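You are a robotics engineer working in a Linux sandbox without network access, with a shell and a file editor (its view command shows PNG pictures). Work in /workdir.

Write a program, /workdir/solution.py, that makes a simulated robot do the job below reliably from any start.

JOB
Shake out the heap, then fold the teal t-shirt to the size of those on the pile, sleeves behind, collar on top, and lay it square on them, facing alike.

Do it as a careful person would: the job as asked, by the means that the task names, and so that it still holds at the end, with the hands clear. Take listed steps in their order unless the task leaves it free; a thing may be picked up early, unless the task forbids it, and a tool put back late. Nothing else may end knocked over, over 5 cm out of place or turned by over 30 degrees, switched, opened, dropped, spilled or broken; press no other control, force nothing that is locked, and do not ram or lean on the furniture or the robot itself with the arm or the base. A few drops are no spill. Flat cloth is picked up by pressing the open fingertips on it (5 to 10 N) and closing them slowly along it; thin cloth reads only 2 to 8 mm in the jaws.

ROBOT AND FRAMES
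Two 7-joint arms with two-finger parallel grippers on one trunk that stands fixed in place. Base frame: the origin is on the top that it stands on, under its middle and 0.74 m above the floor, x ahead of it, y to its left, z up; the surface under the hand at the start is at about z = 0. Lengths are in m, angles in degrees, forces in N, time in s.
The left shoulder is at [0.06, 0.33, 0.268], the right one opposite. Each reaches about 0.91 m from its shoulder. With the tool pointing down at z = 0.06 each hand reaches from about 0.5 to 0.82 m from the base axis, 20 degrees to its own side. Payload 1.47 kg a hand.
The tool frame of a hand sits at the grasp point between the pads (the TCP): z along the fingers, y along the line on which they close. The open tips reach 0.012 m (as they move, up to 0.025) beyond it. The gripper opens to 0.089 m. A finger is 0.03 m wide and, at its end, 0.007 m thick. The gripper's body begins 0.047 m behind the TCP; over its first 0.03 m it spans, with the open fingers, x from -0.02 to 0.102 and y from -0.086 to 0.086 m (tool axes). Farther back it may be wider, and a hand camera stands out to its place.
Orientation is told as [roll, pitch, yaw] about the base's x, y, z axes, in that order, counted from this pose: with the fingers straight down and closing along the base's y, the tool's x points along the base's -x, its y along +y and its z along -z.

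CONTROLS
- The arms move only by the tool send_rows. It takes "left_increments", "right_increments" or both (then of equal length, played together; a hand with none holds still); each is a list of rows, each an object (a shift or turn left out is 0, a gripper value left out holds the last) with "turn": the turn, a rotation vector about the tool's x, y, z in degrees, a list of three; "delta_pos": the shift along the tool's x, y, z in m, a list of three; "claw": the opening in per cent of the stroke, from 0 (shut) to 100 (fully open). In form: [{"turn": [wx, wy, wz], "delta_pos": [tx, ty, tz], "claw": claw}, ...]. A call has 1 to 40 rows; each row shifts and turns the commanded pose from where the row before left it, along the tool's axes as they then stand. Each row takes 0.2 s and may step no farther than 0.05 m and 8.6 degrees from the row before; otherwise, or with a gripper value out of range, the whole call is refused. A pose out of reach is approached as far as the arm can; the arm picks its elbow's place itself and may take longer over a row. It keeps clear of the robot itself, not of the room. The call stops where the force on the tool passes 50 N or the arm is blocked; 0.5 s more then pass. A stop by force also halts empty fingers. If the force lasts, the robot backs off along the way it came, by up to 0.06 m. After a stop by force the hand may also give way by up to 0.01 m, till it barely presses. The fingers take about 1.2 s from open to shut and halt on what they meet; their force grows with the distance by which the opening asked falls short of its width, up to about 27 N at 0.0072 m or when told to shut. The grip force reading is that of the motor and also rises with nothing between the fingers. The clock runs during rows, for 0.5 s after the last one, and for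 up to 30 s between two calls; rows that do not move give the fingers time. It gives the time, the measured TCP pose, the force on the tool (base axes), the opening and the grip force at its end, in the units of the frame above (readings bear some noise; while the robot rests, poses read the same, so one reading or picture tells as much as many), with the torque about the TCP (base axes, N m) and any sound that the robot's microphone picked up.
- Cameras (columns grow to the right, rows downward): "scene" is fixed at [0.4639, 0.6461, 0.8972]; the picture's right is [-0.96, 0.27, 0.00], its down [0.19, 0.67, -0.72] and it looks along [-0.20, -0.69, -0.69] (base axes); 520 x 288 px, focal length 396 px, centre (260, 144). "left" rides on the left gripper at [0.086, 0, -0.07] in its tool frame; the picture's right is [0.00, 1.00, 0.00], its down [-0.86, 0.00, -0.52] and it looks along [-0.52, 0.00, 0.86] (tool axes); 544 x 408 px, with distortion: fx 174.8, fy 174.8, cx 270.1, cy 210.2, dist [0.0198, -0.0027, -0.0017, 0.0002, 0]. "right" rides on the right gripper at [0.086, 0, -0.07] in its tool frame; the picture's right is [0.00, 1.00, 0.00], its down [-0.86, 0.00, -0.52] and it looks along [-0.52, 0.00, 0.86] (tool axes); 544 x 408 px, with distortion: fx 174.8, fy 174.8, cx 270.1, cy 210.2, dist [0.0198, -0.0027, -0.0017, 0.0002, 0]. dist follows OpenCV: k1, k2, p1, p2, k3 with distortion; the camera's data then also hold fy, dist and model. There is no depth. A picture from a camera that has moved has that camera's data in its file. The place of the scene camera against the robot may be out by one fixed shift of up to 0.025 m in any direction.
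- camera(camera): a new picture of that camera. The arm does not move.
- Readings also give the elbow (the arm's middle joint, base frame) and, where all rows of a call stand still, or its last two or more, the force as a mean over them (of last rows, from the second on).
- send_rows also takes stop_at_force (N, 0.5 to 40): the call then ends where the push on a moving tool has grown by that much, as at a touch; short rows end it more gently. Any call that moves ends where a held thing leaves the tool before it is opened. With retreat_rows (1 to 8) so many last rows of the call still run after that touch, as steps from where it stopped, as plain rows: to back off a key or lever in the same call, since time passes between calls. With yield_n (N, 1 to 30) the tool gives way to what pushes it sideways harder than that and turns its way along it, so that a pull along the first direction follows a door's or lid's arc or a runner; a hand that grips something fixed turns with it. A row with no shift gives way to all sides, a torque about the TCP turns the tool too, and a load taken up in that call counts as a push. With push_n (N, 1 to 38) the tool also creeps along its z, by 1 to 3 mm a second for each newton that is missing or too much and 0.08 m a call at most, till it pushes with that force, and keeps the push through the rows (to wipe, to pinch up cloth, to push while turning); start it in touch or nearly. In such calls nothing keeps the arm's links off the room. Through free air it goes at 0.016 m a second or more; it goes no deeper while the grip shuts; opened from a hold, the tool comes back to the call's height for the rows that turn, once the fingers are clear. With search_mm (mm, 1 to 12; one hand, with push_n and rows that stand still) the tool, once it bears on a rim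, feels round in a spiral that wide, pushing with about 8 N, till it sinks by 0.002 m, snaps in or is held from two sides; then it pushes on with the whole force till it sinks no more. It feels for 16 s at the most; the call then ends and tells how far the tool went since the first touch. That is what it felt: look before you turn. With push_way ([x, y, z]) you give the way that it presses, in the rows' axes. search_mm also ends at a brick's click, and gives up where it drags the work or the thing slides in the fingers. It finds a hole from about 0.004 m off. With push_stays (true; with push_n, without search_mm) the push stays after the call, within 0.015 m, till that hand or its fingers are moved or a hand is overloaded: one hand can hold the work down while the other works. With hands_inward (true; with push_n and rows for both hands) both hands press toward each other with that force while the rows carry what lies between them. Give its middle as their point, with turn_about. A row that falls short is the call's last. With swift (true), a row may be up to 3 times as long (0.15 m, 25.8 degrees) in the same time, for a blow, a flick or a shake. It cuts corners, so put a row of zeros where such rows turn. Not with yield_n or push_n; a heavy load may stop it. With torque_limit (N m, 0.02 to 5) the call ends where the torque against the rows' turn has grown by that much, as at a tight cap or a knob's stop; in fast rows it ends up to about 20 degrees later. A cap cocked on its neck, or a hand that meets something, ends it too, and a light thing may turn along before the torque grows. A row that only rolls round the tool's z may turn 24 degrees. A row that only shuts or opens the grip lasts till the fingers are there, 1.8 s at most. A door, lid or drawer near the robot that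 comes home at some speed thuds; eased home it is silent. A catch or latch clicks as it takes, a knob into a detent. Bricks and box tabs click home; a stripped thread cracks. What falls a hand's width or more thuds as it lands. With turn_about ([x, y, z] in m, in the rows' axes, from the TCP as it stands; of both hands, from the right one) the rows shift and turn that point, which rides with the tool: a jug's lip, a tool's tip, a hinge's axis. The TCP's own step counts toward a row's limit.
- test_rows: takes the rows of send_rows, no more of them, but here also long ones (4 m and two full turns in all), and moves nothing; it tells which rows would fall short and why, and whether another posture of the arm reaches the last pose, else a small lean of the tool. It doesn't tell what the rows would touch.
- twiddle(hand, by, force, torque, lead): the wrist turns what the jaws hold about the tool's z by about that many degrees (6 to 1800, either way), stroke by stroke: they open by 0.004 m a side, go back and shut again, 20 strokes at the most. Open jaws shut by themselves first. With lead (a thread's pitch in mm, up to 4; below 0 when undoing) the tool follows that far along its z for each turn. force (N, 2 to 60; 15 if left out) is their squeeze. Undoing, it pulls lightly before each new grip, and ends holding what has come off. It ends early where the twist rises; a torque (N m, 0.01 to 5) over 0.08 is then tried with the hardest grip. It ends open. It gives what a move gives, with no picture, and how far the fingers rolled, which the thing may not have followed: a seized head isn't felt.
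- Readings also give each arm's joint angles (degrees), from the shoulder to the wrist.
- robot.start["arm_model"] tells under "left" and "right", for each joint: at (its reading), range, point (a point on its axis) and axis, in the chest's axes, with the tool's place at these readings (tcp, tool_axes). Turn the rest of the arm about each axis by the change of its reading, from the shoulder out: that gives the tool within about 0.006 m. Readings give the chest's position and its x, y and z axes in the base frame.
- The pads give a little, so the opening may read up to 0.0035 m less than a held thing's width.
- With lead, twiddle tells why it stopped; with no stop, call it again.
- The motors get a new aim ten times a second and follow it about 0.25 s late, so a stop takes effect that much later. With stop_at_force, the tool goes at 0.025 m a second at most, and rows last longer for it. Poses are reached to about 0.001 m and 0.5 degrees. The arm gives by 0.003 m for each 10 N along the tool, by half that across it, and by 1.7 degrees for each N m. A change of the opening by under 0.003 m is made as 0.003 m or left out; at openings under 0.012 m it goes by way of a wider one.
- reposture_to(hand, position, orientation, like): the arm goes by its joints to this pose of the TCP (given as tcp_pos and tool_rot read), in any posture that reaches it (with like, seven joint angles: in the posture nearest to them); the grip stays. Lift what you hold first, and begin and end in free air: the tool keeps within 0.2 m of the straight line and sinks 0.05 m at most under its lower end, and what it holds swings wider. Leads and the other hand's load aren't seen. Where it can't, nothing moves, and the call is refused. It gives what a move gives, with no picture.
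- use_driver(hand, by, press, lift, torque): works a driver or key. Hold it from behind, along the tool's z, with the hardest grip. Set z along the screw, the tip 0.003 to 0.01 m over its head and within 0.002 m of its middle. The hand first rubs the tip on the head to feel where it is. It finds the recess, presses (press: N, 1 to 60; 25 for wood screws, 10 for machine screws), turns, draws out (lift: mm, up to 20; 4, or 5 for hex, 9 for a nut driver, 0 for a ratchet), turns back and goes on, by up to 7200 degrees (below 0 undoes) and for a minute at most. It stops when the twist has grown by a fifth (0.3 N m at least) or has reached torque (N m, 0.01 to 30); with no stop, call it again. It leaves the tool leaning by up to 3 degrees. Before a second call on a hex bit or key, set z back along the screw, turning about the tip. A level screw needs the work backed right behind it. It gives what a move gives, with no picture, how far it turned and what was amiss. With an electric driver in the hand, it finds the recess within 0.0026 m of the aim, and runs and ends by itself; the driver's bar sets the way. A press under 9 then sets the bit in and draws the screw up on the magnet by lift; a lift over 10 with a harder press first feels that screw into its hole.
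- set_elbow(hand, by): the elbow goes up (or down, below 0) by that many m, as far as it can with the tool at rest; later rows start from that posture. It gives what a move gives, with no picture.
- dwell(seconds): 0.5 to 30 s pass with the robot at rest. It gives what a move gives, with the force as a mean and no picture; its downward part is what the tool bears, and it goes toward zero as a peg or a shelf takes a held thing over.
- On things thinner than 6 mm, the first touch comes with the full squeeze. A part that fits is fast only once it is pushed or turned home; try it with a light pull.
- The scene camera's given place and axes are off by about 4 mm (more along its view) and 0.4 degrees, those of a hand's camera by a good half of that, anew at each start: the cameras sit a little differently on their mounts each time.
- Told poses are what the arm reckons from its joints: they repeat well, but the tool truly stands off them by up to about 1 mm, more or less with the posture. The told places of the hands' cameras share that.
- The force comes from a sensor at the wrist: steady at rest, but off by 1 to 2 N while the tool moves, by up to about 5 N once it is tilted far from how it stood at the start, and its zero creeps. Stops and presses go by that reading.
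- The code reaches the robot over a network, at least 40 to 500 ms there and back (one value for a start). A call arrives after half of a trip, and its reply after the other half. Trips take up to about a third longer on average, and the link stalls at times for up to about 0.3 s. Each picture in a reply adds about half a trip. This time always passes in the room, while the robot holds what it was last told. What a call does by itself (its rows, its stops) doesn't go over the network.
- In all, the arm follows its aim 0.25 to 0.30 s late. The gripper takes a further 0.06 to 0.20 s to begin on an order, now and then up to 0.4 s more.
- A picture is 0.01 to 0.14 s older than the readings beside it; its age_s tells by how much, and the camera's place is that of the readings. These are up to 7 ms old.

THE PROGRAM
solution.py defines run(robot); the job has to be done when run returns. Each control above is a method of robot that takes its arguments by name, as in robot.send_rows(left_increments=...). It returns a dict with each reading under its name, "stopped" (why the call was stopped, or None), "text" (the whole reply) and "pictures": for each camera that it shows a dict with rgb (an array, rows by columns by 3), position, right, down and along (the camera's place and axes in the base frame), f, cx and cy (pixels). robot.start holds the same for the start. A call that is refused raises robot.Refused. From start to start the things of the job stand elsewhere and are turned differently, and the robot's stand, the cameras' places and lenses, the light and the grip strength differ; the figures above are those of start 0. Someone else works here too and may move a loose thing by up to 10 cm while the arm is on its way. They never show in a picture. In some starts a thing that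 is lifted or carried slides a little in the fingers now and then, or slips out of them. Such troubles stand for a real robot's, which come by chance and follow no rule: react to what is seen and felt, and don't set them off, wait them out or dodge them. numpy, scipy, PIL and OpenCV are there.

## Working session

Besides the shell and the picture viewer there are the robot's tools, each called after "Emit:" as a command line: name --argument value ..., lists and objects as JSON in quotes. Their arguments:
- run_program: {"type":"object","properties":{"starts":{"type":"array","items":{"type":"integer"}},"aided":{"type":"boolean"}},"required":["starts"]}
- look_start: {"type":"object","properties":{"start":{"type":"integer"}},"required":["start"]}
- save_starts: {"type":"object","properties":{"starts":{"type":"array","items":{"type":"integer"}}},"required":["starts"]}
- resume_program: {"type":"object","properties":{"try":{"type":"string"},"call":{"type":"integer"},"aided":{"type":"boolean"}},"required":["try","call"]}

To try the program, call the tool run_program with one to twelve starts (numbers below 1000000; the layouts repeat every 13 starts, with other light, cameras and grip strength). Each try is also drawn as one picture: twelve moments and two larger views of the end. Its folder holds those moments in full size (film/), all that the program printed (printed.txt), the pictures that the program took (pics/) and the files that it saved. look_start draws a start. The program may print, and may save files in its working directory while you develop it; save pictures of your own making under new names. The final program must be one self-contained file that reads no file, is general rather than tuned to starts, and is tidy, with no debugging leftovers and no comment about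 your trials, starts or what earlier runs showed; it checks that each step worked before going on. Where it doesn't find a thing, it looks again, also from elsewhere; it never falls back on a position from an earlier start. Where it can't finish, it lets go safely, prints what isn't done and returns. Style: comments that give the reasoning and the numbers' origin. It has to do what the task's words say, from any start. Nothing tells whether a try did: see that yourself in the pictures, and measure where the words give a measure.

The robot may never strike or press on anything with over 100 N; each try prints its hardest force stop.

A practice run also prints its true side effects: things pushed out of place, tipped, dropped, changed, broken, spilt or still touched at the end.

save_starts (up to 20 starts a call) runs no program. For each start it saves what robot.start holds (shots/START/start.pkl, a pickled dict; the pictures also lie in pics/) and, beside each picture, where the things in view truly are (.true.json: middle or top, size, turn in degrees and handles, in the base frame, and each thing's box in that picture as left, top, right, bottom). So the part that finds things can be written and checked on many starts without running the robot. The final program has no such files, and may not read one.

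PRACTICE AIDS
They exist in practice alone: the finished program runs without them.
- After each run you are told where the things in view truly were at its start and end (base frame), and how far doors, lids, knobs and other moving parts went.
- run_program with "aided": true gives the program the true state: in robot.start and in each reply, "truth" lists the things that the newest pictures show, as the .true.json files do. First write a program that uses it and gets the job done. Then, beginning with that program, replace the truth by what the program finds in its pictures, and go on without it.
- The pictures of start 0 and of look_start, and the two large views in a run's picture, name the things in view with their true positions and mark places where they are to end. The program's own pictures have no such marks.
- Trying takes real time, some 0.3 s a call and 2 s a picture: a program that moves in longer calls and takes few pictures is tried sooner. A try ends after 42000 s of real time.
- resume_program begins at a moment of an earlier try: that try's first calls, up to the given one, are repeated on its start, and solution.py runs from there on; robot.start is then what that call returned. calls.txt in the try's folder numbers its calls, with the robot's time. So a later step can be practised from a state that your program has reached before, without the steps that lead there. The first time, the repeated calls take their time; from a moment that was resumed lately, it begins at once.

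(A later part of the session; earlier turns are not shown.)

View /workdir/dev/m.png

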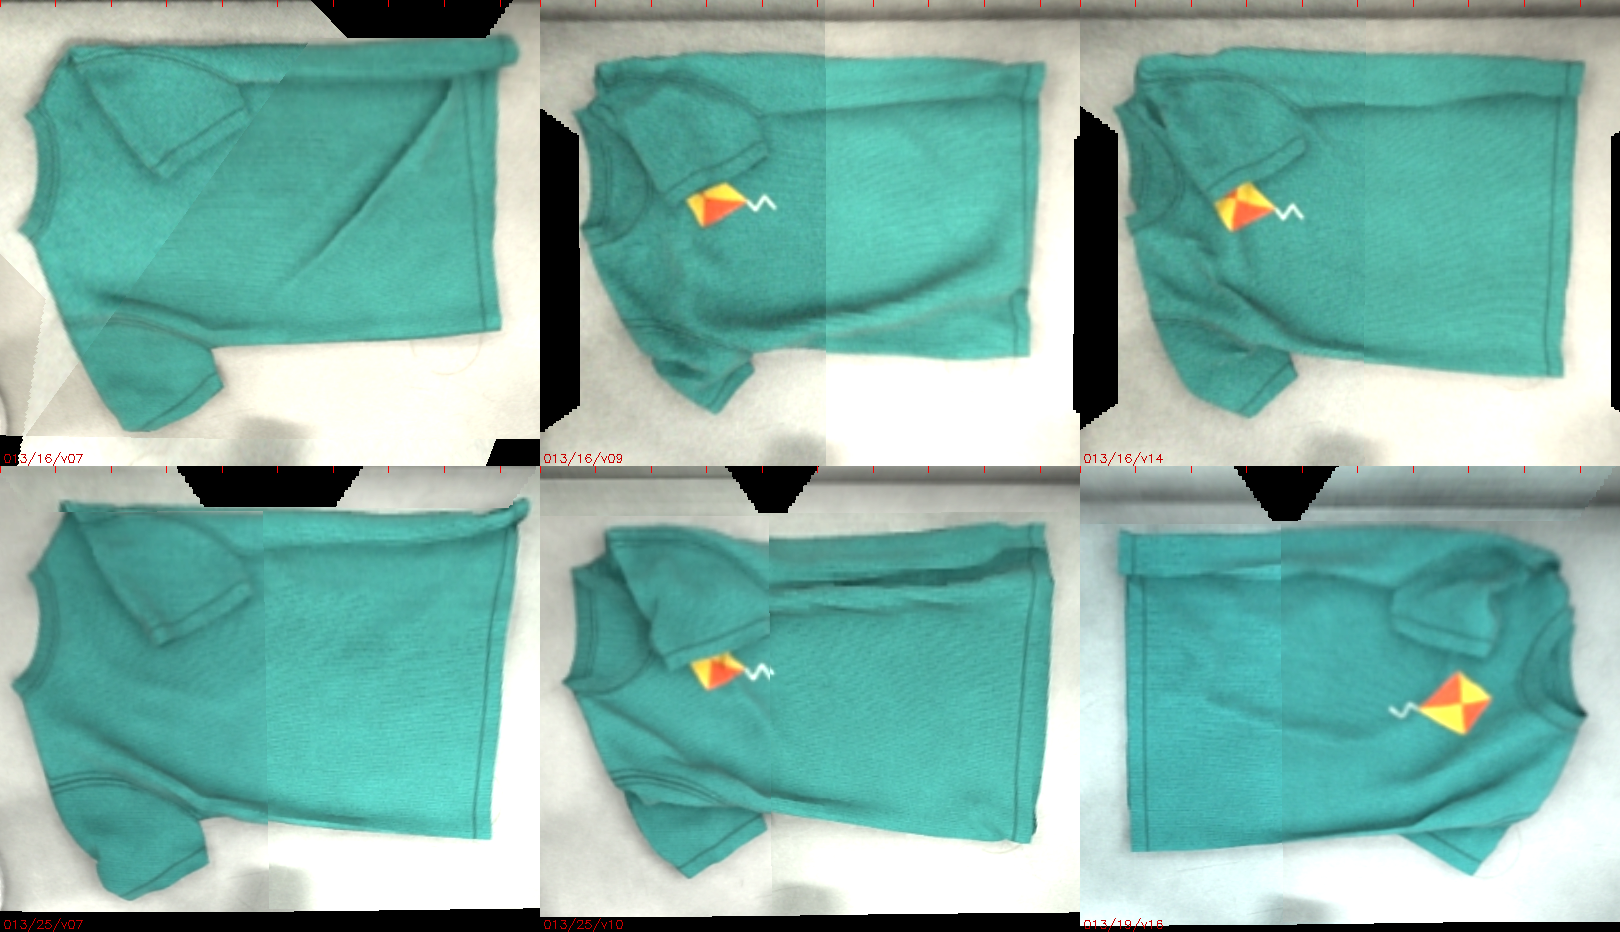

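```bash
cd /workdir; ls; ls dev dev/src sim; wc -l dev/src/*.py
```

```text
__pycache__
dev
pics
runs
shots
sim
solution.py
start0
dev:
all.sh
big.py
build.sh
common.py
crop.py
dbg.py
diag.pkl
e1.py
e2.py
e3.py
e4.py
e5.py
e6.py
e7.py
ed.py
fake.py
fake2.py
flap.py
flap2.py
harness.py
lib0.py
m.png
m0.png
m1.png
m2.png
m_left.png
m_right.png
m_scene.png
mkh.py
mont.py
mt.py
o0.png
o1.png
o1.py
odd.py
old
ph.py
piles.pkl
pin.py
rooms.pkl
seq.py
sm.py
src
st.py
start9.py
t1.py
t10.py
t11.py
t12.py
t13.py
t14.py
t15.py
t16.py
t17.py
t18.py
t19.py
t2.py
t20.py
t21.py
t22.py
t23.py
t3.py
t4.py
t5.py
t6.py
t7.py
t8.py
t9.py
tf.py
tf2.py
tr.py
var1.py
vcat.py
viz.py
vs.py
why.py

dev/src:
a_geometry.py
b_pictures.py
c_body.py
d_sight.py
e_steps.py
f_shirt.py
g_pile.py
h_worker.py
i_job.py

sim:
c1.py
c2.py
c3.py
c4.py
c5.py
cloth.py
hands.py
jit.py
ops.py
strips.pkl
tj.py
  258 dev/src/a_geometry.py
   92 dev/src/b_pictures.py
  426 dev/src/c_body.py
  135 dev/src/d_sight.py
   91 dev/src/e_steps.py
  209 dev/src/f_shirt.py
   79 dev/src/g_pile.py
  186 dev/src/h_worker.py
  342 dev/src/i_job.py
 1818 total
```

```bash
cd /workdir/dev/src; cat a_geometry.py b_pictures.py
```

```text
from collections import namedtuple
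from contextlib import suppress
from functools import partial

import numpy as np
import cv2
from scipy import ndimage
from scipy.spatial.transform import Rotation

HANDS = ("left", "right")
OTHER = {"left": "right", "right": "left"}
TOOL_DOWN = np.diag([-1.0, 1.0, -1.0])   # tool axes at roll = pitch = yaw = 0
STROKE = 0.089                           # the gripper's full opening
READY = 0.04                             # the opening at which an empty hand is kept
TIP = 0.025                              # from the TCP to the tips of the shut fingers


class Failure(Exception):
    """A step that did not work; the text says which."""


class Missed(Failure):
    """A pinch that caught no cloth, and so has left the shirt as it was."""


def unit(v):
    v = np.asarray(v, float)
    return v / max(np.linalg.norm(v), 1e-12)


def heading(v):
    """Direction of a horizontal vector in degrees."""
    return float(np.degrees(np.arctan2(v[1], v[0])))


def direction(degrees):
    return np.array([np.cos(np.radians(degrees)), np.sin(np.radians(degrees))])


def above(xy, z):
    return np.array([xy[0], xy[1], z])


def across(v):
    """A horizontal vector turned a quarter turn to the left."""
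    return np.array([-v[1], v[0]])


def mirrored(vectors, line):
    """Horizontal vectors mirrored in the line along a unit vector."""
    return 2 * np.multiply.outer(vectors @ line, line) - vectors


def wrap(degrees):
    return (degrees + 180.0) % 360.0 - 180.0


def pose(xy, z, yaw=0.0, lean=(0.0, 0.0)):
    """A hand's pose as six numbers that can be blended linearly.

    The place is that of the fingertips, from which held cloth hangs. yaw turns the tool about
    its own axis (0: the fingers close along y and the camera is on the -x side); lean then
    swings the fingers from straight down toward that horizontal direction, by its length in
    degrees."""
    return np.array([xy[0], xy[1], z, yaw, lean[0], lean[1]], float)


def pose_axes(poses):
    """Rotation matrices of an array of poses."""
    p = np.asarray(poses, float).reshape(-1, 6)
    zero = np.zeros(len(p))
    swing = Rotation.from_rotvec(np.stack([p[:, 5], -p[:, 4], zero], 1), degrees=True)
    twist = Rotation.from_rotvec(np.stack([zero, zero, p[:, 3]], 1), degrees=True)
    return ((swing * twist).as_matrix() @ TOOL_DOWN).reshape(np.shape(poses)[:-1] + (3, 3))


def pose_from(places, axes, near_yaw=0.0):
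    """The poses that have these fingertip places and rotation matrices."""
    z = axes[..., 2]
    level = np.linalg.norm(z[..., :2], axis=-1, keepdims=True)
    poses = np.concatenate([places, 0 * level, z[..., :2] / (level + 1e-12)
                            * np.degrees(np.arctan2(level, -z[..., 2:]))], -1)
    twist = pose_axes(poses).swapaxes(-1, -2) @ axes
    yaw = np.degrees(np.arctan2(twist[..., 0, 1], twist[..., 0, 0]))
    poses[..., 3] = near_yaw + wrap(yaw - near_yaw)
    return poses


def cross(a, b):
    """np.cross over the last axis, without its overhead."""
    return a[..., [1, 2, 0]] * b[..., [2, 0, 1]] - a[..., [2, 0, 1]] * b[..., [1, 2, 0]]


def from_segment(points, a, b):
    """Distances of points from the segment between a and b."""
    a, b = np.asarray(a, points.dtype), np.asarray(b, points.dtype)
    rel, along = points - a, b - a
    rel = rel - np.clip(rel @ along / (along @ along), 0, 1)[..., None] * along
    return np.sqrt(np.einsum("...i,...i", rel, rel))


def crossing(starts, ends):
    """The point nearest to the lines through starts and ends."""
    flats = [np.eye(len(a)) - np.outer(unit(b - a), unit(b - a)) for a, b in zip(starts, ends)]
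    return np.linalg.pinv(sum(flats)) @ sum(flat @ a for flat, a in zip(flats, starts))


class Arm:
    """Kinematics of one arm, from robot.start["arm_model"], for many postures at once."""

    # Balls that cover the hand with its fingers READY (x, y, z in the tool frame, and radius):
    # flange with plug, body, linkage, camera with its stalk, the box opposite, and the fingers.
    HAND_BALLS = np.array([[0, 0.02, -0.160, 0.044], [0, -0.02, -0.160, 0.044],
                           [0, 0.02, -0.105, 0.038], [0, -0.02, -0.105, 0.038],
                           [0, 0.036, -0.055, 0.030], [0, -0.036, -0.055, 0.030],
                           [0.086, 0, -0.078, 0.024], [0.055, 0, -0.105, 0.018],
                           [-0.038, 0, -0.085, 0.026], [-0.038, 0, -0.115, 0.026],
                           [0, 0, 0, 0.020]])
    # Radii for shoulder (3), upper arm (2), elbow (2), forearm (4), wrist (3) and last motor (2).
    LINK_RADII = np.array([0.06, 0.055, 0.055, 0.058, 0.058, 0.062, 0.055, 0.052, 0.05, 0.05, 0.045,
                           0.045, 0.045, 0.048, 0.045, 0.045])
    RADII = np.concatenate([LINK_RADII, HAND_BALLS[:, 3]]).astype(np.float32)
    # The robot keeps its arms farther from each other than their shells need, most at the shoulders.
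    WIDE_RADII = RADII + np.repeat(np.float32([0.02, 0.008, 0]), [5, 8, 14])
    WRIST = len(LINK_RADII) - 3      # the balls from this one on move with the hand
    # Postures with the hand about 0.2 m over the table, 0.27, 0.35 and 0.45 m ahead of the base.
    RESTS = np.radians([[0, -40, 0, 158, 0, 62, 0], [0, -20, 0, 145, 0, 55, 0], [0, 0, 0, 120, 0, 60, 0]])

    def __init__(self, model, chest):
        self.at = np.radians(model["at"])
        self.limits = np.radians(model["range"])
        self.points = np.array(model["point"]) + chest
        self.axes = np.array([unit(a) for a in model["axis"]])
        self.tool = Rotation.from_matrix(np.array(model["tool_axes"]).T).as_matrix()
        self.tip = np.array(model["tcp"]) + chest + TIP * self.tool[:, 2]
        self.skew = np.array([np.cross(np.eye(3), a) for a in self.axes])
        self.skew2 = self.skew @ self.skew
        self.base = self.points[0, :2]

    def forward(self, q):
        """Fingertips, tool axes, joint points and joint axes for postures q (n by 7, radians)."""
        turn = (q - self.at)[:, :, None, None]
        spin = np.eye(3) + np.sin(turn) * self.skew + (1 - np.cos(turn)) * self.skew2
        links = np.empty_like(spin)
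        links[:, 0] = spin[:, 0]
        for i in range(1, 7):
            links[:, i] = links[:, i - 1] @ spin[:, i]
        steps = np.diff(np.vstack([self.points, self.tip]), axis=0)
        chain = self.points[0] + np.cumsum((links @ steps[:, :, None])[..., 0], axis=1)
        points = np.concatenate([np.broadcast_to(self.points[0], (len(q), 1, 3)), chain[:, :6]], 1)
        return chain[:, 6], links[:, 6] @ self.tool, points, (links @ self.axes[:, :, None])[..., 0]

    def correction(self, q, places, axes, free=1):
        """The smallest step of the free joints toward fingertip places and tool axes, by damped
        least squares, and the Jacobians it rests on."""
        tip, tool, points, joint_axes = self.forward(q)
        twist = 0.5 * cross(tool.swapaxes(1, 2), axes.swapaxes(1, 2)).sum(1)
        error = np.concatenate([places - tip, twist], 1)
        jac = np.concatenate([cross(joint_axes, tip[:, None] - points), joint_axes], 2).swapaxes(1, 2) * free
        gram = jac @ jac.swapaxes(1, 2)
        step = jac.swapaxes(1, 2) @ np.linalg.solve(gram + 1e-4 * np.eye(6), error[..., None])
        return np.clip(step[..., 0], -0.5, 0.5), jac

    def follow(self, q, paths):
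        """Postures along paths (n by steps by 6) from postures q, and how nimble each is.

        The robot's controller takes the smallest joint step for each row, so the same is done
        here. Nimbleness is about 0.1 in an easy posture and 0 in a singular one."""
        goals = pose_axes(paths)
        q = np.array(np.broadcast_to(q, (len(paths), 7)))
        postures, nimble = np.empty(paths.shape[:2] + (7,)), np.empty(paths.shape[:2])
        for k in range(paths.shape[1]):
            for _ in range(2):
                step, jac = self.correction(q, paths[:, k, :3], goals[:, k])
                q = q + step
            postures[:, k] = q
            nimble[:, k] = np.sqrt(np.abs(np.linalg.det(jac @ jac.swapaxes(1, 2))))
        return postures, nimble

    def reach(self, goals, rolls):
        """Postures for the poses goals with the third joint at rolls (radians).

        They are led there from an easy posture that faces the goal, so elbow and wrist bend the
        usual way."""
        axes = pose_axes(goals)
        out = (goals[:, :3] - 0.15 * axes[:, :, 2])[:, :2] - self.base
        q = np.tile(self.RESTS[1], (len(goals), 1))
        q[:, 0] = self.axes[0, 2] * np.arctan2(out[:, 1], out[:, 0])
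        tip, tool, _, _ = self.forward(q)
        starts = pose_from(tip, tool, goals[:, 3])
        q[:, 6] = np.sign(self.axes[6] @ self.tool[:, 2]) * np.radians(starts[:, 3] - goals[:, 3])
        starts[:, 3] = goals[:, 3]
        for share in (0.2, 0.4, 0.6, 0.8, 1, 1):
            between = starts + share * (goals - starts)
            q[:, [0, 2]] += (share * rolls - q[:, 2])[:, None] * [-1, 1]
            for _ in range(2):
                q = q + self.correction(q, between[:, :3], pose_axes(between), np.arange(7) != 2)[0]
        return np.radians(wrap(np.degrees(q)))

    def balls(self, q):
        """Centres of the balls (radii: RADII) that cover the arm in postures q (... by 7)."""
        tip, tool, p, axes = self.forward(np.reshape(q, (-1, 7)))
        tcp = tip - TIP * tool[:, :, 2]
        # The forearm lies on the fifth joint's axis, which passes beside the elbow.
        root = p[:, 4] + axes[:, 4] * ((p[:, 3] - p[:, 4]) * axes[:, 4]).sum(1, keepdims=True)
        upper, fore = p[:, 2] - p[:, 1], p[:, 4] - root
        # The housings of shoulder, elbow and wrist bulge along their joints' axes, to mirrored
        # sides on the two arms (whose first axes point up and down).
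        side = axes * self.axes[0, 2]
        links = [p[:, 1], p[:, 1] + 0.06 * side[:, 1], p[:, 1] + 0.28 * upper + 0.05 * side[:, 1],
                 p[:, 1] + 0.5 * upper, p[:, 1] + 0.78 * upper - 0.02 * side[:, 3],
                 p[:, 3], p[:, 3] - 0.055 * side[:, 3]]
        links += [root + fore * t for t in (0.12, 0.35, 0.56, 0.78)]
        links += [root + 0.76 * fore - 0.055 * side[:, 5], p[:, 4] - 0.062 * side[:, 5], p[:, 4]]
        links += [tcp - tool[:, :, 2] * back for back in (0.255, 0.20)]
        hand = tcp[:, None] + self.HAND_BALLS[:, :3] @ tool.swapaxes(1, 2)
        balls = np.concatenate([np.stack(links, 1), hand], 1).astype(np.float32)
        return balls.reshape(np.shape(q)[:-1] + (-1, 3))


class Room:
    """The table and what limits the arms around it.

    Table coordinates are (depth, run): the distance from the back edge and from the left end.
    The sizes were measured in the cameras' pictures; where the table stands is found anew."""

    LENGTH, DEPTH = 1.19, 0.60
    SHELF_DEPTH, SHELF_HEIGHT = 0.30, 0.64      # with 0.05 m to spare at its edge
    # The post between the arms (ends and radius): its foot, its bracket, and the rod that
    # leans backward.
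    POST = [([0, 0, 0], [0, 0, 0.05], 0.052), ([0.04, 0, 0.12], [-0.04, 0, 0.12], 0.04),
            ([-0.004, 0, 0.12], [-0.2, 0, 0.9], 0.025)]

    def __init__(self, corner, angle):
        self.corner = np.asarray(corner, float)      # back left corner
        self.angle = angle
        self.ahead = direction(angle)                # toward the wall
        self.left = across(self.ahead)
        self.pile = None

    def place(self, depth, run):
        return self.corner - depth * self.ahead - run * self.left

    def depth(self, points):
        return (self.corner - np.asarray(points)[..., :2]) @ self.ahead

    def run(self, points):
        return (self.corner - np.asarray(points)[..., :2]) @ self.left

    def clearance(self, balls, radii):
        """Distances of balls from the nearest of walls, shelf, post and pile."""
        depth, z = self.depth(balls), balls[..., 2]
        # The shelf's brackets slope down to 0.04 m below it at the wall.
        out, below = depth - self.SHELF_DEPTH, self.SHELF_HEIGHT - z - np.maximum(0.04 - 0.27 * depth, 0)
        shelf = np.where((out > 0) & (below > 0), np.hypot(out, below), np.maximum(out, below))
        post = [from_segment(balls, a, b) - radius for a, b, radius in self.POST]
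        pile = [self.pile.distance(balls)] if self.pile else []
        return np.minimum.reduce([depth, self.LENGTH + 0.01 - self.run(balls), shelf] + post + pile) - radii


# ---------------------------------------------------------------- pictures

def project(picture, points):
    """Pixel columns and rows of points (base frame), and which of them lie in the picture."""
    rel = (points - picture["position"]).astype(np.float32)
    axes = np.array([picture["right"], picture["down"], picture["along"]], np.float32)
    x, y, z = np.moveaxis(rel @ axes.T, -1, 0)
    ahead = z > 0.02
    x, y = x / np.maximum(z, 0.02), y / np.maximum(z, 0.02)
    # Far outside the picture the distortion polynomial would fold back, so r2 is capped.
    r2 = np.minimum(x * x + y * y, 5)
    if picture.get("dist") is not None:
        k1, k2, p1, p2, k3 = (float(k) for k in picture["dist"])
        scale = 1 + r2 * (k1 + r2 * (k2 + r2 * k3))
        x, y = (x * scale + 2 * p1 * x * y + p2 * (r2 + 2 * x * x),
                y * scale + 2 * p2 * x * y + p1 * (r2 + 2 * y * y))
    u = picture["f"] * x + picture["cx"]
    v = picture.get("fy", picture["f"]) * y + picture["cy"]
    rows, cols = picture["rgb"].shape[:2]
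    return u, v, ahead & (u >= 0) & (u <= cols - 1) & (v >= 0) & (v <= rows - 1)


def own_gripper(picture, wide_open=False):
    """The pixels of a hand camera's picture that its own gripper covers, generously."""
    mask = np.zeros(picture["rgb"].shape[:2], np.uint8)
    # Outline of the right half, in focal lengths from the picture's centre.
    fingers = ([[0, 0.66], [0.44, 0.66], [0.32, 0.38], [0.36, 0.11], [0.56, 0.11], [0.84, 0.50]] if wide_open
               else [[0, 0.04], [0.31, 0.04], [0.62, 0.50]])
    half = np.array(fingers + [[1.7, 1.0], [1.7, 1.5], [0, 1.5]])
    for side in (1, -1):
        outline = half * [side, 1] * picture["f"] + [picture["cx"], picture["cy"]]
        cv2.fillPoly(mask, [outline.astype(np.int32)], 1)
    return mask > 0


def sample(picture, image, points, hidden=None):
    """The values of image (same size as the picture) at points, and where they are valid."""
    u, v, seen = project(picture, points)
    u, v = u.astype(np.float32), v.astype(np.float32)
    if hidden is not None:
        seen &= cv2.remap(hidden.astype(np.uint8), u, v, cv2.INTER_NEAREST) == 0
    return cv2.remap(image, u, v, cv2.INTER_LINEAR), seen


def find_room(pictures):
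    """The table's place from hand cameras' pictures: the dark joint between top and wall gives
    its back edge, and the steps in brightness at its two ends give the rest."""
    views = []
    for p in pictures:
        grey = cv2.GaussianBlur(p["rgb"].astype(np.float32).mean(2), (0, 0), 1.0)
        views.append((p, np.log(grey + 5), own_gripper(p, True) | (saturation(p["rgb"]) > 0.3)))

    def levels(angle, aheads, lefts):
        a, b = np.meshgrid(aheads, lefts, indexing="ij")
        xy = a[..., None] * direction(angle) + b[..., None] * across(direction(angle))
        points = np.dstack([xy, np.zeros_like(a)])
        return [sample(p, grey, points, hidden) for p, grey, hidden in views]

    def joint(angle, aheads):
        total, count = 0, 0
        for grey, seen in levels(angle, aheads, np.arange(-0.9, 0.9, 0.02)):
            ridge = np.minimum(grey[:-10], grey[10:]) - grey[5:-5]
            ok = seen[:-10] & seen[10:] & seen[5:-5]
            total, count = total + (np.clip(ridge, 0, 0.3) * ok).sum(1), count + ok.sum(1)
        score = total / (count + 10)
        return score.max(), angle, aheads[5 + score.argmax()]

    aheads = np.arange(0.3, 0.8, 0.004)
    _, angle, _ = max(joint(a, aheads) for a in np.arange(-25, 25.1, 1.5))
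    strength, angle, back = max(joint(a, aheads) for a in angle + np.arange(-1, 1.01, 0.25))
    if strength < 0.03:
        raise Failure("the table's back edge was not found")

    lefts = np.arange(-1.3, 1.3, 0.005)
    steps = np.zeros(len(lefts))
    for grey, seen in levels(angle, back - np.arange(0.02, 0.32, 0.01), lefts):
        ok = seen[:, 4:] & seen[:, :-4]
        step = (np.minimum(np.abs(grey[:, 4:] - grey[:, :-4]), 0.15) * ok).sum(0) / (ok.sum(0) + 5)
        steps[2:-2] = np.maximum(steps[2:-2], step)
    span = int(round(Room.LENGTH / 0.005))
    both = ndimage.gaussian_filter1d(steps[span:] + steps[:-span], 1.5)
    # Both arms stand on the table, 0.33 m to either side.
    both[(lefts[span:] < 0.3) | (lefts[:-span] > -0.3)] = 0
    end = lefts[span + both.argmax()]
    return Room(back * direction(angle) + end * across(direction(angle)), angle)


def saturation(rgb):
    rgb = cv2.blur(rgb, (3, 3)).astype(np.float32)
    return (rgb.max(2) - rgb.min(2)) / (rgb.max(2) + 10)
```

```bash
cd /workdir/dev/src; cat c_body.py
```

```text
# ---------------------------------------------------------------- moving the arms

def subdivide(waypoints, step, turn):
    """Poses along waypoints (... by m by 6), at most step m and turn degrees apart.

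    All leading entries share the number of poses, so that two hands stay in time."""
    legs = np.diff(waypoints, axis=-2)
    need = np.maximum(np.linalg.norm(legs[..., :3], axis=-1) / step,
                      (np.abs(legs[..., 3]) + np.linalg.norm(legs[..., 4:], axis=-1)) / turn)
    counts = np.ceil(need.reshape(-1, need.shape[-1]).max(0) - 1e-6).astype(int)
    counts[-1] = max(counts[-1], 1)
    return np.concatenate([waypoints[..., i, None, :] + legs[..., i, None, :] * (np.arange(1, n + 1) / n)[:, None]
                           for i, n in enumerate(counts) if n], axis=-2)


def nearest(balls_a, balls_b):
    """Least gap between two arms' balls; leading axes broadcast."""
    squares = ((balls_a ** 2).sum(-1)[..., :, None] + (balls_b ** 2).sum(-1)[..., None, :]
               - 2 * balls_a @ balls_b.swapaxes(-1, -2))
    return (np.sqrt(np.maximum(squares, 0)) - Arm.WIDE_RADII[:, None] - Arm.WIDE_RADII).min((-1, -2))


class Step:
    """One stretch of a hand's route: its choices and their drawbacks, in seconds.

    A route may begin with a fresh step, which brings an empty hand from anywhere, and from above,
    to one of the poses in choices (n by 6). In other steps (n by waypoints by 6) the hand turns
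    evenly to the last waypoint's yaw and lean, which count from its bearing as it took the
    cloth. Waypoints that are places alone (n by waypoints by 3) leave the bearing as it is."""

    def __init__(self, choices, costs=0.0):
        self.choices = np.asarray(choices, float)
        self.costs = np.broadcast_to(costs, len(self.choices))
        self.fresh = self.choices.ndim == 2


STAY = Step(np.zeros((1, 0, 3)))
CLEAR = 0.09      # the height at which empty fingers travel, above the heap and the pile

# For each step the waypoints by hand; the least margin on the way; the cost; the postures in
# which fresh steps begin; and the balls of all postures on the way.
Plan = namedtuple("Plan", "legs margin cost starts swept")


class Routes:
    """The routes of one hand that are still in the running, step by step."""

    def __init__(self, body, hand):
        self.body, self.hand, self.arm = body, hand, body.arms[hand]
        self.now = body.margins(hand, body.joints(hand))[0]
        self.begin(body.joints(hand)[None], body.aim[hand][None], body.taken_at[hand][None], np.zeros(1))

    def begin(self, q, poses, taken, cost):
        self.start, self.q, self.last, self.taken, self.cost = q, q, poses, taken, cost
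        self.margin = np.ones(len(q))
        self.balls = np.zeros((len(q), 0, len(Arm.RADII), 3), np.float32)
        self.waypoints = []

    def worth_trying(self, poses):
        """Which poses leave the wrist, 0.27 m behind the fingertips, in reach and free."""
        wrists = poses[:, :3] - 0.27 * pose_axes(poses)[:, :, 2]
        reach = np.linalg.norm(wrists - self.arm.points[0], axis=1)
        room = np.minimum.reduce([self.body.room.clearance(wrists, 0.045), reach - 0.17, 0.74 - reach])
        return room >= min(0, room.max() - 0.01)

    def descents(self, step):
        """Begins anew above each choice of a fresh step, with the elbow swung three ways: it
        creeps to one side as the hand goes on, and may have to set off from the other."""
        worth = self.worth_trying(step.choices)
        ends, costs = (np.repeat(a[worth], 3, 0) for a in (step.choices, step.costs))
        rolls = np.tile(np.radians([0, -40, 40]), worth.sum())
        over = ends.copy()
        over[:, 2] = np.maximum(over[:, 2], CLEAR)
        q = self.arm.reach(over, rolls)
        travel = np.abs(q - self.body.joints(self.hand))
        # With the upper arm upright the robot cannot set its roll, which then moves no elbow.
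        unsure = travel[:, 2] * np.exp(-(q[:, 1] / 0.12) ** 2)
        self.now = self.body.WANTED_MARGIN
        self.begin(q, over, ends, 0.5 * travel.max(1) + np.abs(rolls) + 10 * unsure)
        return np.stack([over, ends], 1), np.arange(len(q)), costs

    def ways(self, step):
        """Every route continued by every choice, from its last pose on; whose continuation
        each is, and what the choice costs."""
        if step.fresh:
            return self.descents(step)
        parent, choice = np.divmod(np.arange(len(self.q) * len(step.choices)), len(step.choices))
        last, ends = self.last[parent], step.choices[choice]
        ways = np.repeat(last[:, None], 1 + ends.shape[1], 1)
        ways[:, 1:, :3] = ends[..., :3]
        if ends.shape[2] == 6:
            taken, end = self.taken[parent], ends[:, -1]
            end = pose_from(end[:, :3], pose_axes(end) @ TOOL_DOWN @ pose_axes(taken), end[:, 3] + taken[:, 3])
            ways[..., 3:] = np.linspace(last[:, 3:], end[:, 3:], ways.shape[1], axis=1)
        worth = self.worth_trying(ways[:, -1])
        return ways[worth], parent[worth], step.costs[choice[worth]]

    def extend(self, ways, parent, cost, paths, partner=None, standing=None):
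        """Keeps the best continuations. partner is the path of the other hand's fingers where
        that hand moves too, standing the other arm's balls where it has to stay as it is."""
        body = self.body
        q, nimble = self.arm.follow(self.q[parent], paths)
        margin, balls = body.margins(self.hand, q)
        short = np.linalg.norm(balls[..., -1, :] + TIP * pose_axes(paths)[..., 2] - paths[..., :3], axis=-1)
        margin = np.minimum(margin, 0.03 - 5 * short)
        # A hand in a tight spot may leave it: the shortfall is forgiven at first, unless it grows.
        fade = body.fade(self.balls.shape[1] + np.arange(paths.shape[1]))
        margin = margin + max(0, body.WANTED_MARGIN - self.now) * fade * (margin > self.now - 0.001)
        if standing is not None:
            margin = np.minimum(margin, nearest(balls, standing))
        margin = margin.min(1)
        # Joint travel stands for time. Near a singular posture the joints race and the real
        # arm may go another way than foreseen, so such routes are made dear.
        travel = np.abs(np.diff(np.concatenate([self.q[parent, None], q], 1), axis=1)).max(2).sum(1)
        cost = (cost + self.cost[parent] + body.penalty(margin) + travel / 1.5
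                + 12 * np.maximum(0, 1 - nimble.min(1) / 0.035) ** 2 + 4 * (q[..., 5].min(1) < 0))
        if partner is not None:
            # Two hands that each keep to their side of the middle between them cannot meet.
            apart = paths[..., :3] - partner
            apart /= np.linalg.norm(apart, axis=-1, keepdims=True) + 1e-9
            near = balls[:, :, Arm.WRIST:] - (paths[..., None, :3] + partner[:, None]) / 2
            side = (np.einsum("ntbi,nti->ntb", near, apart) - Arm.RADII[Arm.WRIST:]).min((1, 2))
            cost += 30 * np.maximum(0, 0.01 - side)
        # A beginning that looks dear now may be the only one that can go on, so the best few are
        # kept for each swing of the elbow and each third of the last joint's range.
        order = np.argsort(cost)
        order = order[cost[order] < cost[order[0]] + 50]
        family = np.round(self.start[parent[order]][:, [2, 6]] / np.radians([40, 120])) @ [1, 3]
        keep = np.concatenate([order[family == f][:18 // len(set(family))] for f in set(family)])
        keep = keep[np.argsort(cost[keep])]
        old = parent[keep]
        self.waypoints = [w[old] for w in self.waypoints] + [ways[keep, 1:]]
        self.balls = np.concatenate([self.balls[old], balls[keep]], 1)
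        self.margin = np.minimum(self.margin[old], margin[keep])
        self.start, self.taken = self.start[old], self.taken[old]
        self.q, self.last, self.cost = q[keep, -1], ways[keep, -1], cost[keep]


class Body:
    """The two arms: absolute poses, routes that are checked against the room, and pictures."""

    WANTED_MARGIN = 0.025    # more clearance than this earns a route nothing
    LEAST_MARGIN = 0.002

    def __init__(self, robot, room):
        self.robot, self.room = robot, room
        self.reading = dict(robot.start)
        chest = np.array(robot.start["chest position"])
        self.arms = {h: Arm(robot.start["arm_model"][h], chest) for h in HANDS}
        self.aim = {h: self.measured(h) for h in HANDS}
        self.taken_at = dict(self.aim)
        self.holding = set()
        # The postures of rest, turned every way that the room allows, and their balls.
        turns = np.radians(np.arange(-105, 106, 15))
        q = np.repeat(Arm.RESTS, len(turns), 0)
        q[:, 0] = np.tile(turns, len(Arm.RESTS))
        self.rests = {}
        for hand in HANDS:
            margin, balls = self.margins(hand, q)
            self.rests[hand] = q[margin > 0.01], balls[margin > 0.01]

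    def measured(self, hand, near_yaw=0.0):
        turn = Rotation.from_euler("xyz", self.reading[hand + "_tool_rot"], degrees=True)
        axes = turn.as_matrix() @ TOOL_DOWN
        return pose_from(self.reading[hand + "_tcp_pos"] + TIP * axes[:, 2], axes, near_yaw)

    def joints(self, hand):
        return np.radians(self.reading[hand + "_joint angles"])

    def balls(self, hand):
        return self.arms[hand].balls(self.joints(hand))

    def gap(self, hand):
        return self.reading[hand + "_finger_gap"]

    def force(self, hand):
        return np.array(self.reading[hand + "_wrist_force"])

    def clock(self):
        return self.reading["clock"]

    def picture(self, camera):
        return self.robot.camera(camera=camera)["pictures"][camera]

    # ---- checking routes

    def margins(self, hand, q):
        """The room that postures q leave, and their balls.

        Nearness to a joint's limit counts as lack of room, too: 1 degree as 2 mm."""
        arm = self.arms[hand]
        balls = arm.balls(q)
        spare = np.degrees(np.minimum(q - arm.limits[:, 0], arm.limits[:, 1] - q))
        spare[..., 3] = np.minimum(spare[..., 3], np.degrees(q[..., 3]) - 30)   # a stretched elbow

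        def from_column(base):
            return from_segment(balls, [*base, 0], [*base, 0.30]) - 0.068 - Arm.RADII

        # The fingers (the last ball) are meant to touch the table.
        gaps = [self.room.clearance(balls, Arm.RADII)[..., 1:], (balls[..., 2] - Arm.RADII + 0.01)[..., :-1],
                from_column(arm.base)[..., Arm.WRIST:], from_column(self.arms[OTHER[hand]].base) - 0.012,
                0.002 * (spare - 4)]
        return np.minimum.reduce([g.min(-1) for g in gaps]), balls

    def penalty(self, margin):
        return (100 * np.maximum(0, self.WANTED_MARGIN - margin)
                + (margin < self.LEAST_MARGIN) * (100 - 1000 * margin))

    @staticmethod
    def fade(index):
        return np.clip(1.3 - 0.3 * index, 0, 1)

    def search(self, steps):
        """The best Plan through steps (by hand: a list for one, or two lists of equal length)."""
        hands = list(steps)
        routes = [Routes(self, h) for h in hands]
        for pair in zip(*steps.values()):
            ways, parents, costs = zip(*(r.ways(step) for r, step in zip(routes, pair)))
            longest = max(2, *(w.shape[1] for w in ways))
            ways = [np.pad(w, [(0, 0), (0, longest - w.shape[1]), (0, 0)], "edge") for w in ways]
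            both = np.concatenate(ways)
            paths = subdivide(both, 0.06, 22)
            if any(step.fresh for step in pair):
                paths = np.concatenate([both[:, :1], paths], 1)
            paths = np.split(paths, [len(ways[0])])
            for i, hand in enumerate(hands):
                # An idle, empty hand is not looked at here: it will make way.
                other = ({"partner": paths[1 - i][..., :3].mean(0)} if len(hands) == 2
                         else {"standing": self.balls(OTHER[hand])} if OTHER[hand] in self.holding else {})
                routes[i].extend(ways[i], parents[i], costs[i], paths[i], **other)
        if len(hands) == 1:
            # An idle arm needs some posture of rest that is clear of the whole route.
            idle = self.rests[OTHER[hands[0]]][1]
            between = np.array([nearest(balls[:, None], idle).min(0).max() for balls in routes[0].balls])
            between += OTHER[hands[0]] in self.holding
            total = routes[0].cost + self.penalty(between)
            picks = [np.argmin(total)]
            margin, cost = min(routes[0].margin[picks[0]], between[picks[0]]), total.min()
        else:
            a, b = routes
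            between = np.array([nearest(balls, b.balls).min(1) for balls in a.balls])
            total = a.cost[:, None] + b.cost + self.penalty(between)
            picks = np.unravel_index(np.argmin(total), total.shape)
            margin, cost = min(a.margin[picks[0]], b.margin[picks[1]], between[picks]), total[picks]
        chosen = list(zip(hands, routes, picks))
        legs = [{h: r.waypoints[k][i] for h, r, i in chosen} for k in range(len(routes[0].waypoints))]
        return Plan(legs, margin, cost, {h: r.start[i] for h, r, i in chosen if steps[h][0].fresh},
                    np.concatenate([r.balls[i] for _, r, i in chosen]))

    def plan(self, steps, what):
        """As search, but fails where even the best route has no room."""
        plan = self.search(steps)
        if plan.margin < self.LEAST_MARGIN:
            raise Failure(f"the arms have no room for {what}")
        return plan

    # ---- taking empty hands from posture to posture

    def joint_way(self, hand, start, goal, other):
        """Postures that lead on straight lines from start to goal, past the other arm's balls;
        None where none are found."""
        def margins(q):
            margin, balls = self.margins(hand, q)
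            over_cloth = (balls[..., 2] - Arm.RADII)[..., Arm.WRIST:].min(-1) - 0.05
            return np.minimum.reduce([margin, over_cloth, nearest(balls, other)])

        if nearest(self.arms[hand].balls(goal), other) < self.LEAST_MARGIN:
            return None
        direct = margins(np.linspace(start, goal, 25))
        # The way cannot be roomier than its ends.
        tight = max(0, self.WANTED_MARGIN - min(direct[0], direct[-1]))
        if direct.min() > min(0.012, self.WANTED_MARGIN - tight - 0.002):
            return [goal]
        # Otherwise two postures on the way are drawn in toward a rest, and shaken up.
        chance = np.random.default_rng(0)
        for count, shaking in ((300, 0.12), (900, 0.4)):
            shares = np.sort(chance.random((count, 2, 1)), 1) + chance.normal(0, 0.25, (count, 1, 7))
            via = start + np.clip(shares, 0, 1) * (goal - start)
            rests = Arm.RESTS[chance.integers(len(Arm.RESTS), size=(count, 1))]
            drawn_in = np.minimum(1, 1.5 * chance.random((count, 2, 1))) * [0, 1, 0, 1, 1, 1, 0]
            via += (rests - via) * drawn_in + chance.normal(0, shaking, (count, 1, 7))
            ways = np.concatenate([np.tile(start, (count, 1, 1)), via, np.tile(goal, (count, 1, 1))], 1)
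            margin = margins(np.linspace(ways[:, :-1], ways[:, 1:], 10, axis=2)).min((1, 2))
            good = margin > min(self.LEAST_MARGIN, self.WANTED_MARGIN - tight - 0.001)
            if good.any():
                cost = np.abs(np.diff(ways, axis=1)).max(2).sum(1) + 3 * self.penalty(margin + tight)
                return list(ways[good][np.argmin(cost[good]), 1:])
        return None

    def ranked_rests(self, hand, avoid):
        """Postures of rest, first those that are easy to get to and well clear of the balls in avoid."""
        now = self.joints(hand)
        q = self.rests[hand][0] + [0, 0, 0, 0, 0, 0, now[6] / 2]
        q = np.vstack([q[self.margins(hand, q)[0] > 0.01], self.rests[hand][0]])
        margin, balls = self.margins(hand, np.linspace(now, q, 7))
        apart = nearest(balls[-1, :, None], avoid).min(1)
        on_the_way = np.minimum(margin, nearest(balls, self.balls(OTHER[hand])))[1:].min(0)
        return q[np.argsort(np.abs(q - now).max(1) + self.penalty(np.minimum(margin[-1], apart))
                            + 30 * np.maximum(0, 0.1 - apart) + 2 * (on_the_way < 0.012))]

    def moves_for(self, order):
        """The postures that take the arms through order (pairs of hand and goal), or None."""
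        at, moves = {h: self.joints(h) for h in HANDS}, []
        for hand, goal in order:
            if not np.array_equal(goal, at[hand]):
                way = self.joint_way(hand, at[hand], goal, self.arms[OTHER[hand]].balls(at[OTHER[hand]]))
                if way is None:
                    return None
                at[hand], moves = goal, moves + [(hand, q) for q in way]
        return moves

    def begin(self, plan):
        """Takes the arms to where plan begins, and an idle arm out of its way."""
        goals = {h: plan.starts.get(h, self.joints(h)) for h in HANDS}
        rests = {}
        for hand in sorted(set(HANDS) - self.holding, key=lambda h: (h in plan.legs[0], h)):
            other = OTHER[hand]
            coming = self.arms[other].balls(np.linspace(self.joints(other), goals[other], 8))
            idle = hand not in plan.legs[0]
            rests[hand] = self.ranked_rests(hand, np.concatenate([coming, plan.swept]) if idle else coming)
            if idle and nearest(np.concatenate([coming, plan.swept]), self.balls(hand)).min() < 0.06:
                goals[hand] = rests[hand][0]
        # One arm goes after the other. Where they are in each other's way, one rests in between,
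        # and if need be both.
        turns = [[(h, goals[h]), (OTHER[h], goals[OTHER[h]])] for h in HANDS]
        orders = turns + [[(turn[1][0], rests[turn[1][0]][0])] + turn for turn in turns if turn[1][0] in rests]
        chance = np.random.default_rng(0)
        orders += [[(h, chance.choice(rests[h][:10 + k])) for h, _ in turns[k % 2] if h in rests][k % 3 == 0:] + turns[k // 2 % 2]
                   for k in range(40)]
        found = []
        for k, order in enumerate(orders):
            found += [moves for moves in [self.moves_for(order)] if moves is not None]
            if found and (k >= 3 or len(found[-1]) <= 3):
                break
        else:
            raise Failure("the arms are in each other's way")
        for hand, q in min(found, key=len):
            self.reposture(hand, q)
        for hand in plan.starts:
            self.aim[hand] = self.measured(hand, plan.legs[0][hand][-1, 3])

    def reposture(self, hand, q, halvings=2):
        tip, tool = (a[0] for a in self.arms[hand].forward(q[None])[:2])
        try:
            reply = self.robot.reposture_to(
                hand=hand, position=(tip - TIP * tool[:, 2]).tolist(), like=np.degrees(q).tolist(),
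                orientation=Rotation.from_matrix(tool @ TOOL_DOWN).as_euler("xyz", degrees=True).tolist())
        except self.robot.Refused:
            # The robot refuses a swing that strays far from the straight line. Its halves stray
            # less, and a quarter is short enough to be done in rows.
            if halvings:
                for part in ((self.joints(hand) + q) / 2, q):
                    self.reposture(hand, part, halvings - 1)
            else:
                self.taken_at[hand] = np.zeros(6)
                self.go(self.plan({hand: [Step([[pose_from(tip, tool, self.aim[hand][3])]])]}, "a move").legs)
            return
        self.reading.update(reply)
        self.aim[hand] = self.measured(hand)
        if reply["stopped"]:
            raise Failure(reply["stopped"])

    # ---- sending rows

    def send(self, paths, openings=None, **options):
        """Plays poses, one a row. openings maps a hand to one opening in m, or one for each row."""
        count = len(next(iter(paths.values())))
        for first in range(0, count, 40):
            rows = {}
            for hand, path in paths.items():
                poses = np.vstack([self.aim[hand], path[first:first + 40]])
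                back = pose_axes(poses).swapaxes(1, 2)
                tcp = poses[:, :3] - TIP * back[:, 2]
                shifts = (back[:-1] @ np.diff(tcp, axis=0)[..., None])[..., 0]
                turns = Rotation.from_matrix(back[:-1] @ back[1:].swapaxes(1, 2)).as_rotvec(degrees=True)
                rows[hand] = [{"delta_pos": s.tolist(), "turn": t.tolist()} for s, t in zip(shifts, turns)]
                if openings and hand in openings:
                    for row, opening in zip(rows[hand], np.broadcast_to(openings[hand], count)[first:]):
                        row["claw"] = float(np.clip(100 * opening / STROKE, 0, 100))
                self.aim[hand] = poses[-1]
            reply = self.robot.send_rows(**{h + "_increments": r for h, r in rows.items()}, **options)
            self.reading.update(reply)
            stopped = reply["stopped"]
            for hand in paths:
                now = self.measured(hand, self.aim[hand][3])
                short = np.linalg.norm((now - self.aim[hand])[:3])
                if short > 0.02 and "push_n" not in options:
                    stopped = stopped or f"the {hand} hand fell short of its goal"
                # Under load the arm gives way, so there the pose asked for is the better guess.
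                if stopped or "push_n" in options or short > 0.01 or np.linalg.norm(self.force(hand)) < 3:
                    self.aim[hand] = now
            if stopped:
                return stopped
        return None

    def move(self, legs, openings=None, speed=0.22, rest=0, **options):
        """Goes through the waypoints of legs at speed (m/s), then stands still for rest rows."""
        hands = list(legs[0])
        ways = {h: self.aim[h][None] for h in hands}
        for leg in legs:
            count = len(next(iter(leg.values())))
            ways = {h: np.vstack([way, leg[h] if h in leg else way[[-1] * count]]) for h, way in ways.items()}
        ways = np.array(list(ways.values()))
        swift = speed > 0.225
        # A row lasts 0.2 s, and may turn by 8.6 degrees (a swift one by 25.8).
        paths = subdivide(ways, speed * 0.2, 20 if swift else 8.2)
        if swift:
            # Half steps at both ends, so that the hand sets off and arrives gently.
            first, last = (ways[:, :1] + paths[:, :1]) / 2, paths[:, -1:]
            before = paths[:, -2:-1] if paths.shape[1] > 1 else first
            paths = np.concatenate([first, paths[:, :-1], (before + last) / 2, last], 1)
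            options["swift"] = True
        paths = np.concatenate([paths] + [paths[:, -1:]] * rest, 1)
        return self.send(dict(zip(hands, paths)), openings, **options)

    def go(self, legs, openings=None, **options):
        """As move, for moves that nothing should stop."""
        stopped = self.move(legs, openings, **options)
        if stopped:
            raise Failure(stopped)

    def grip(self, openings):
        """Only opens or shuts; such a row lasts till the fingers are there."""
        self.send({h: self.aim[h][None] for h in openings}, openings)
```

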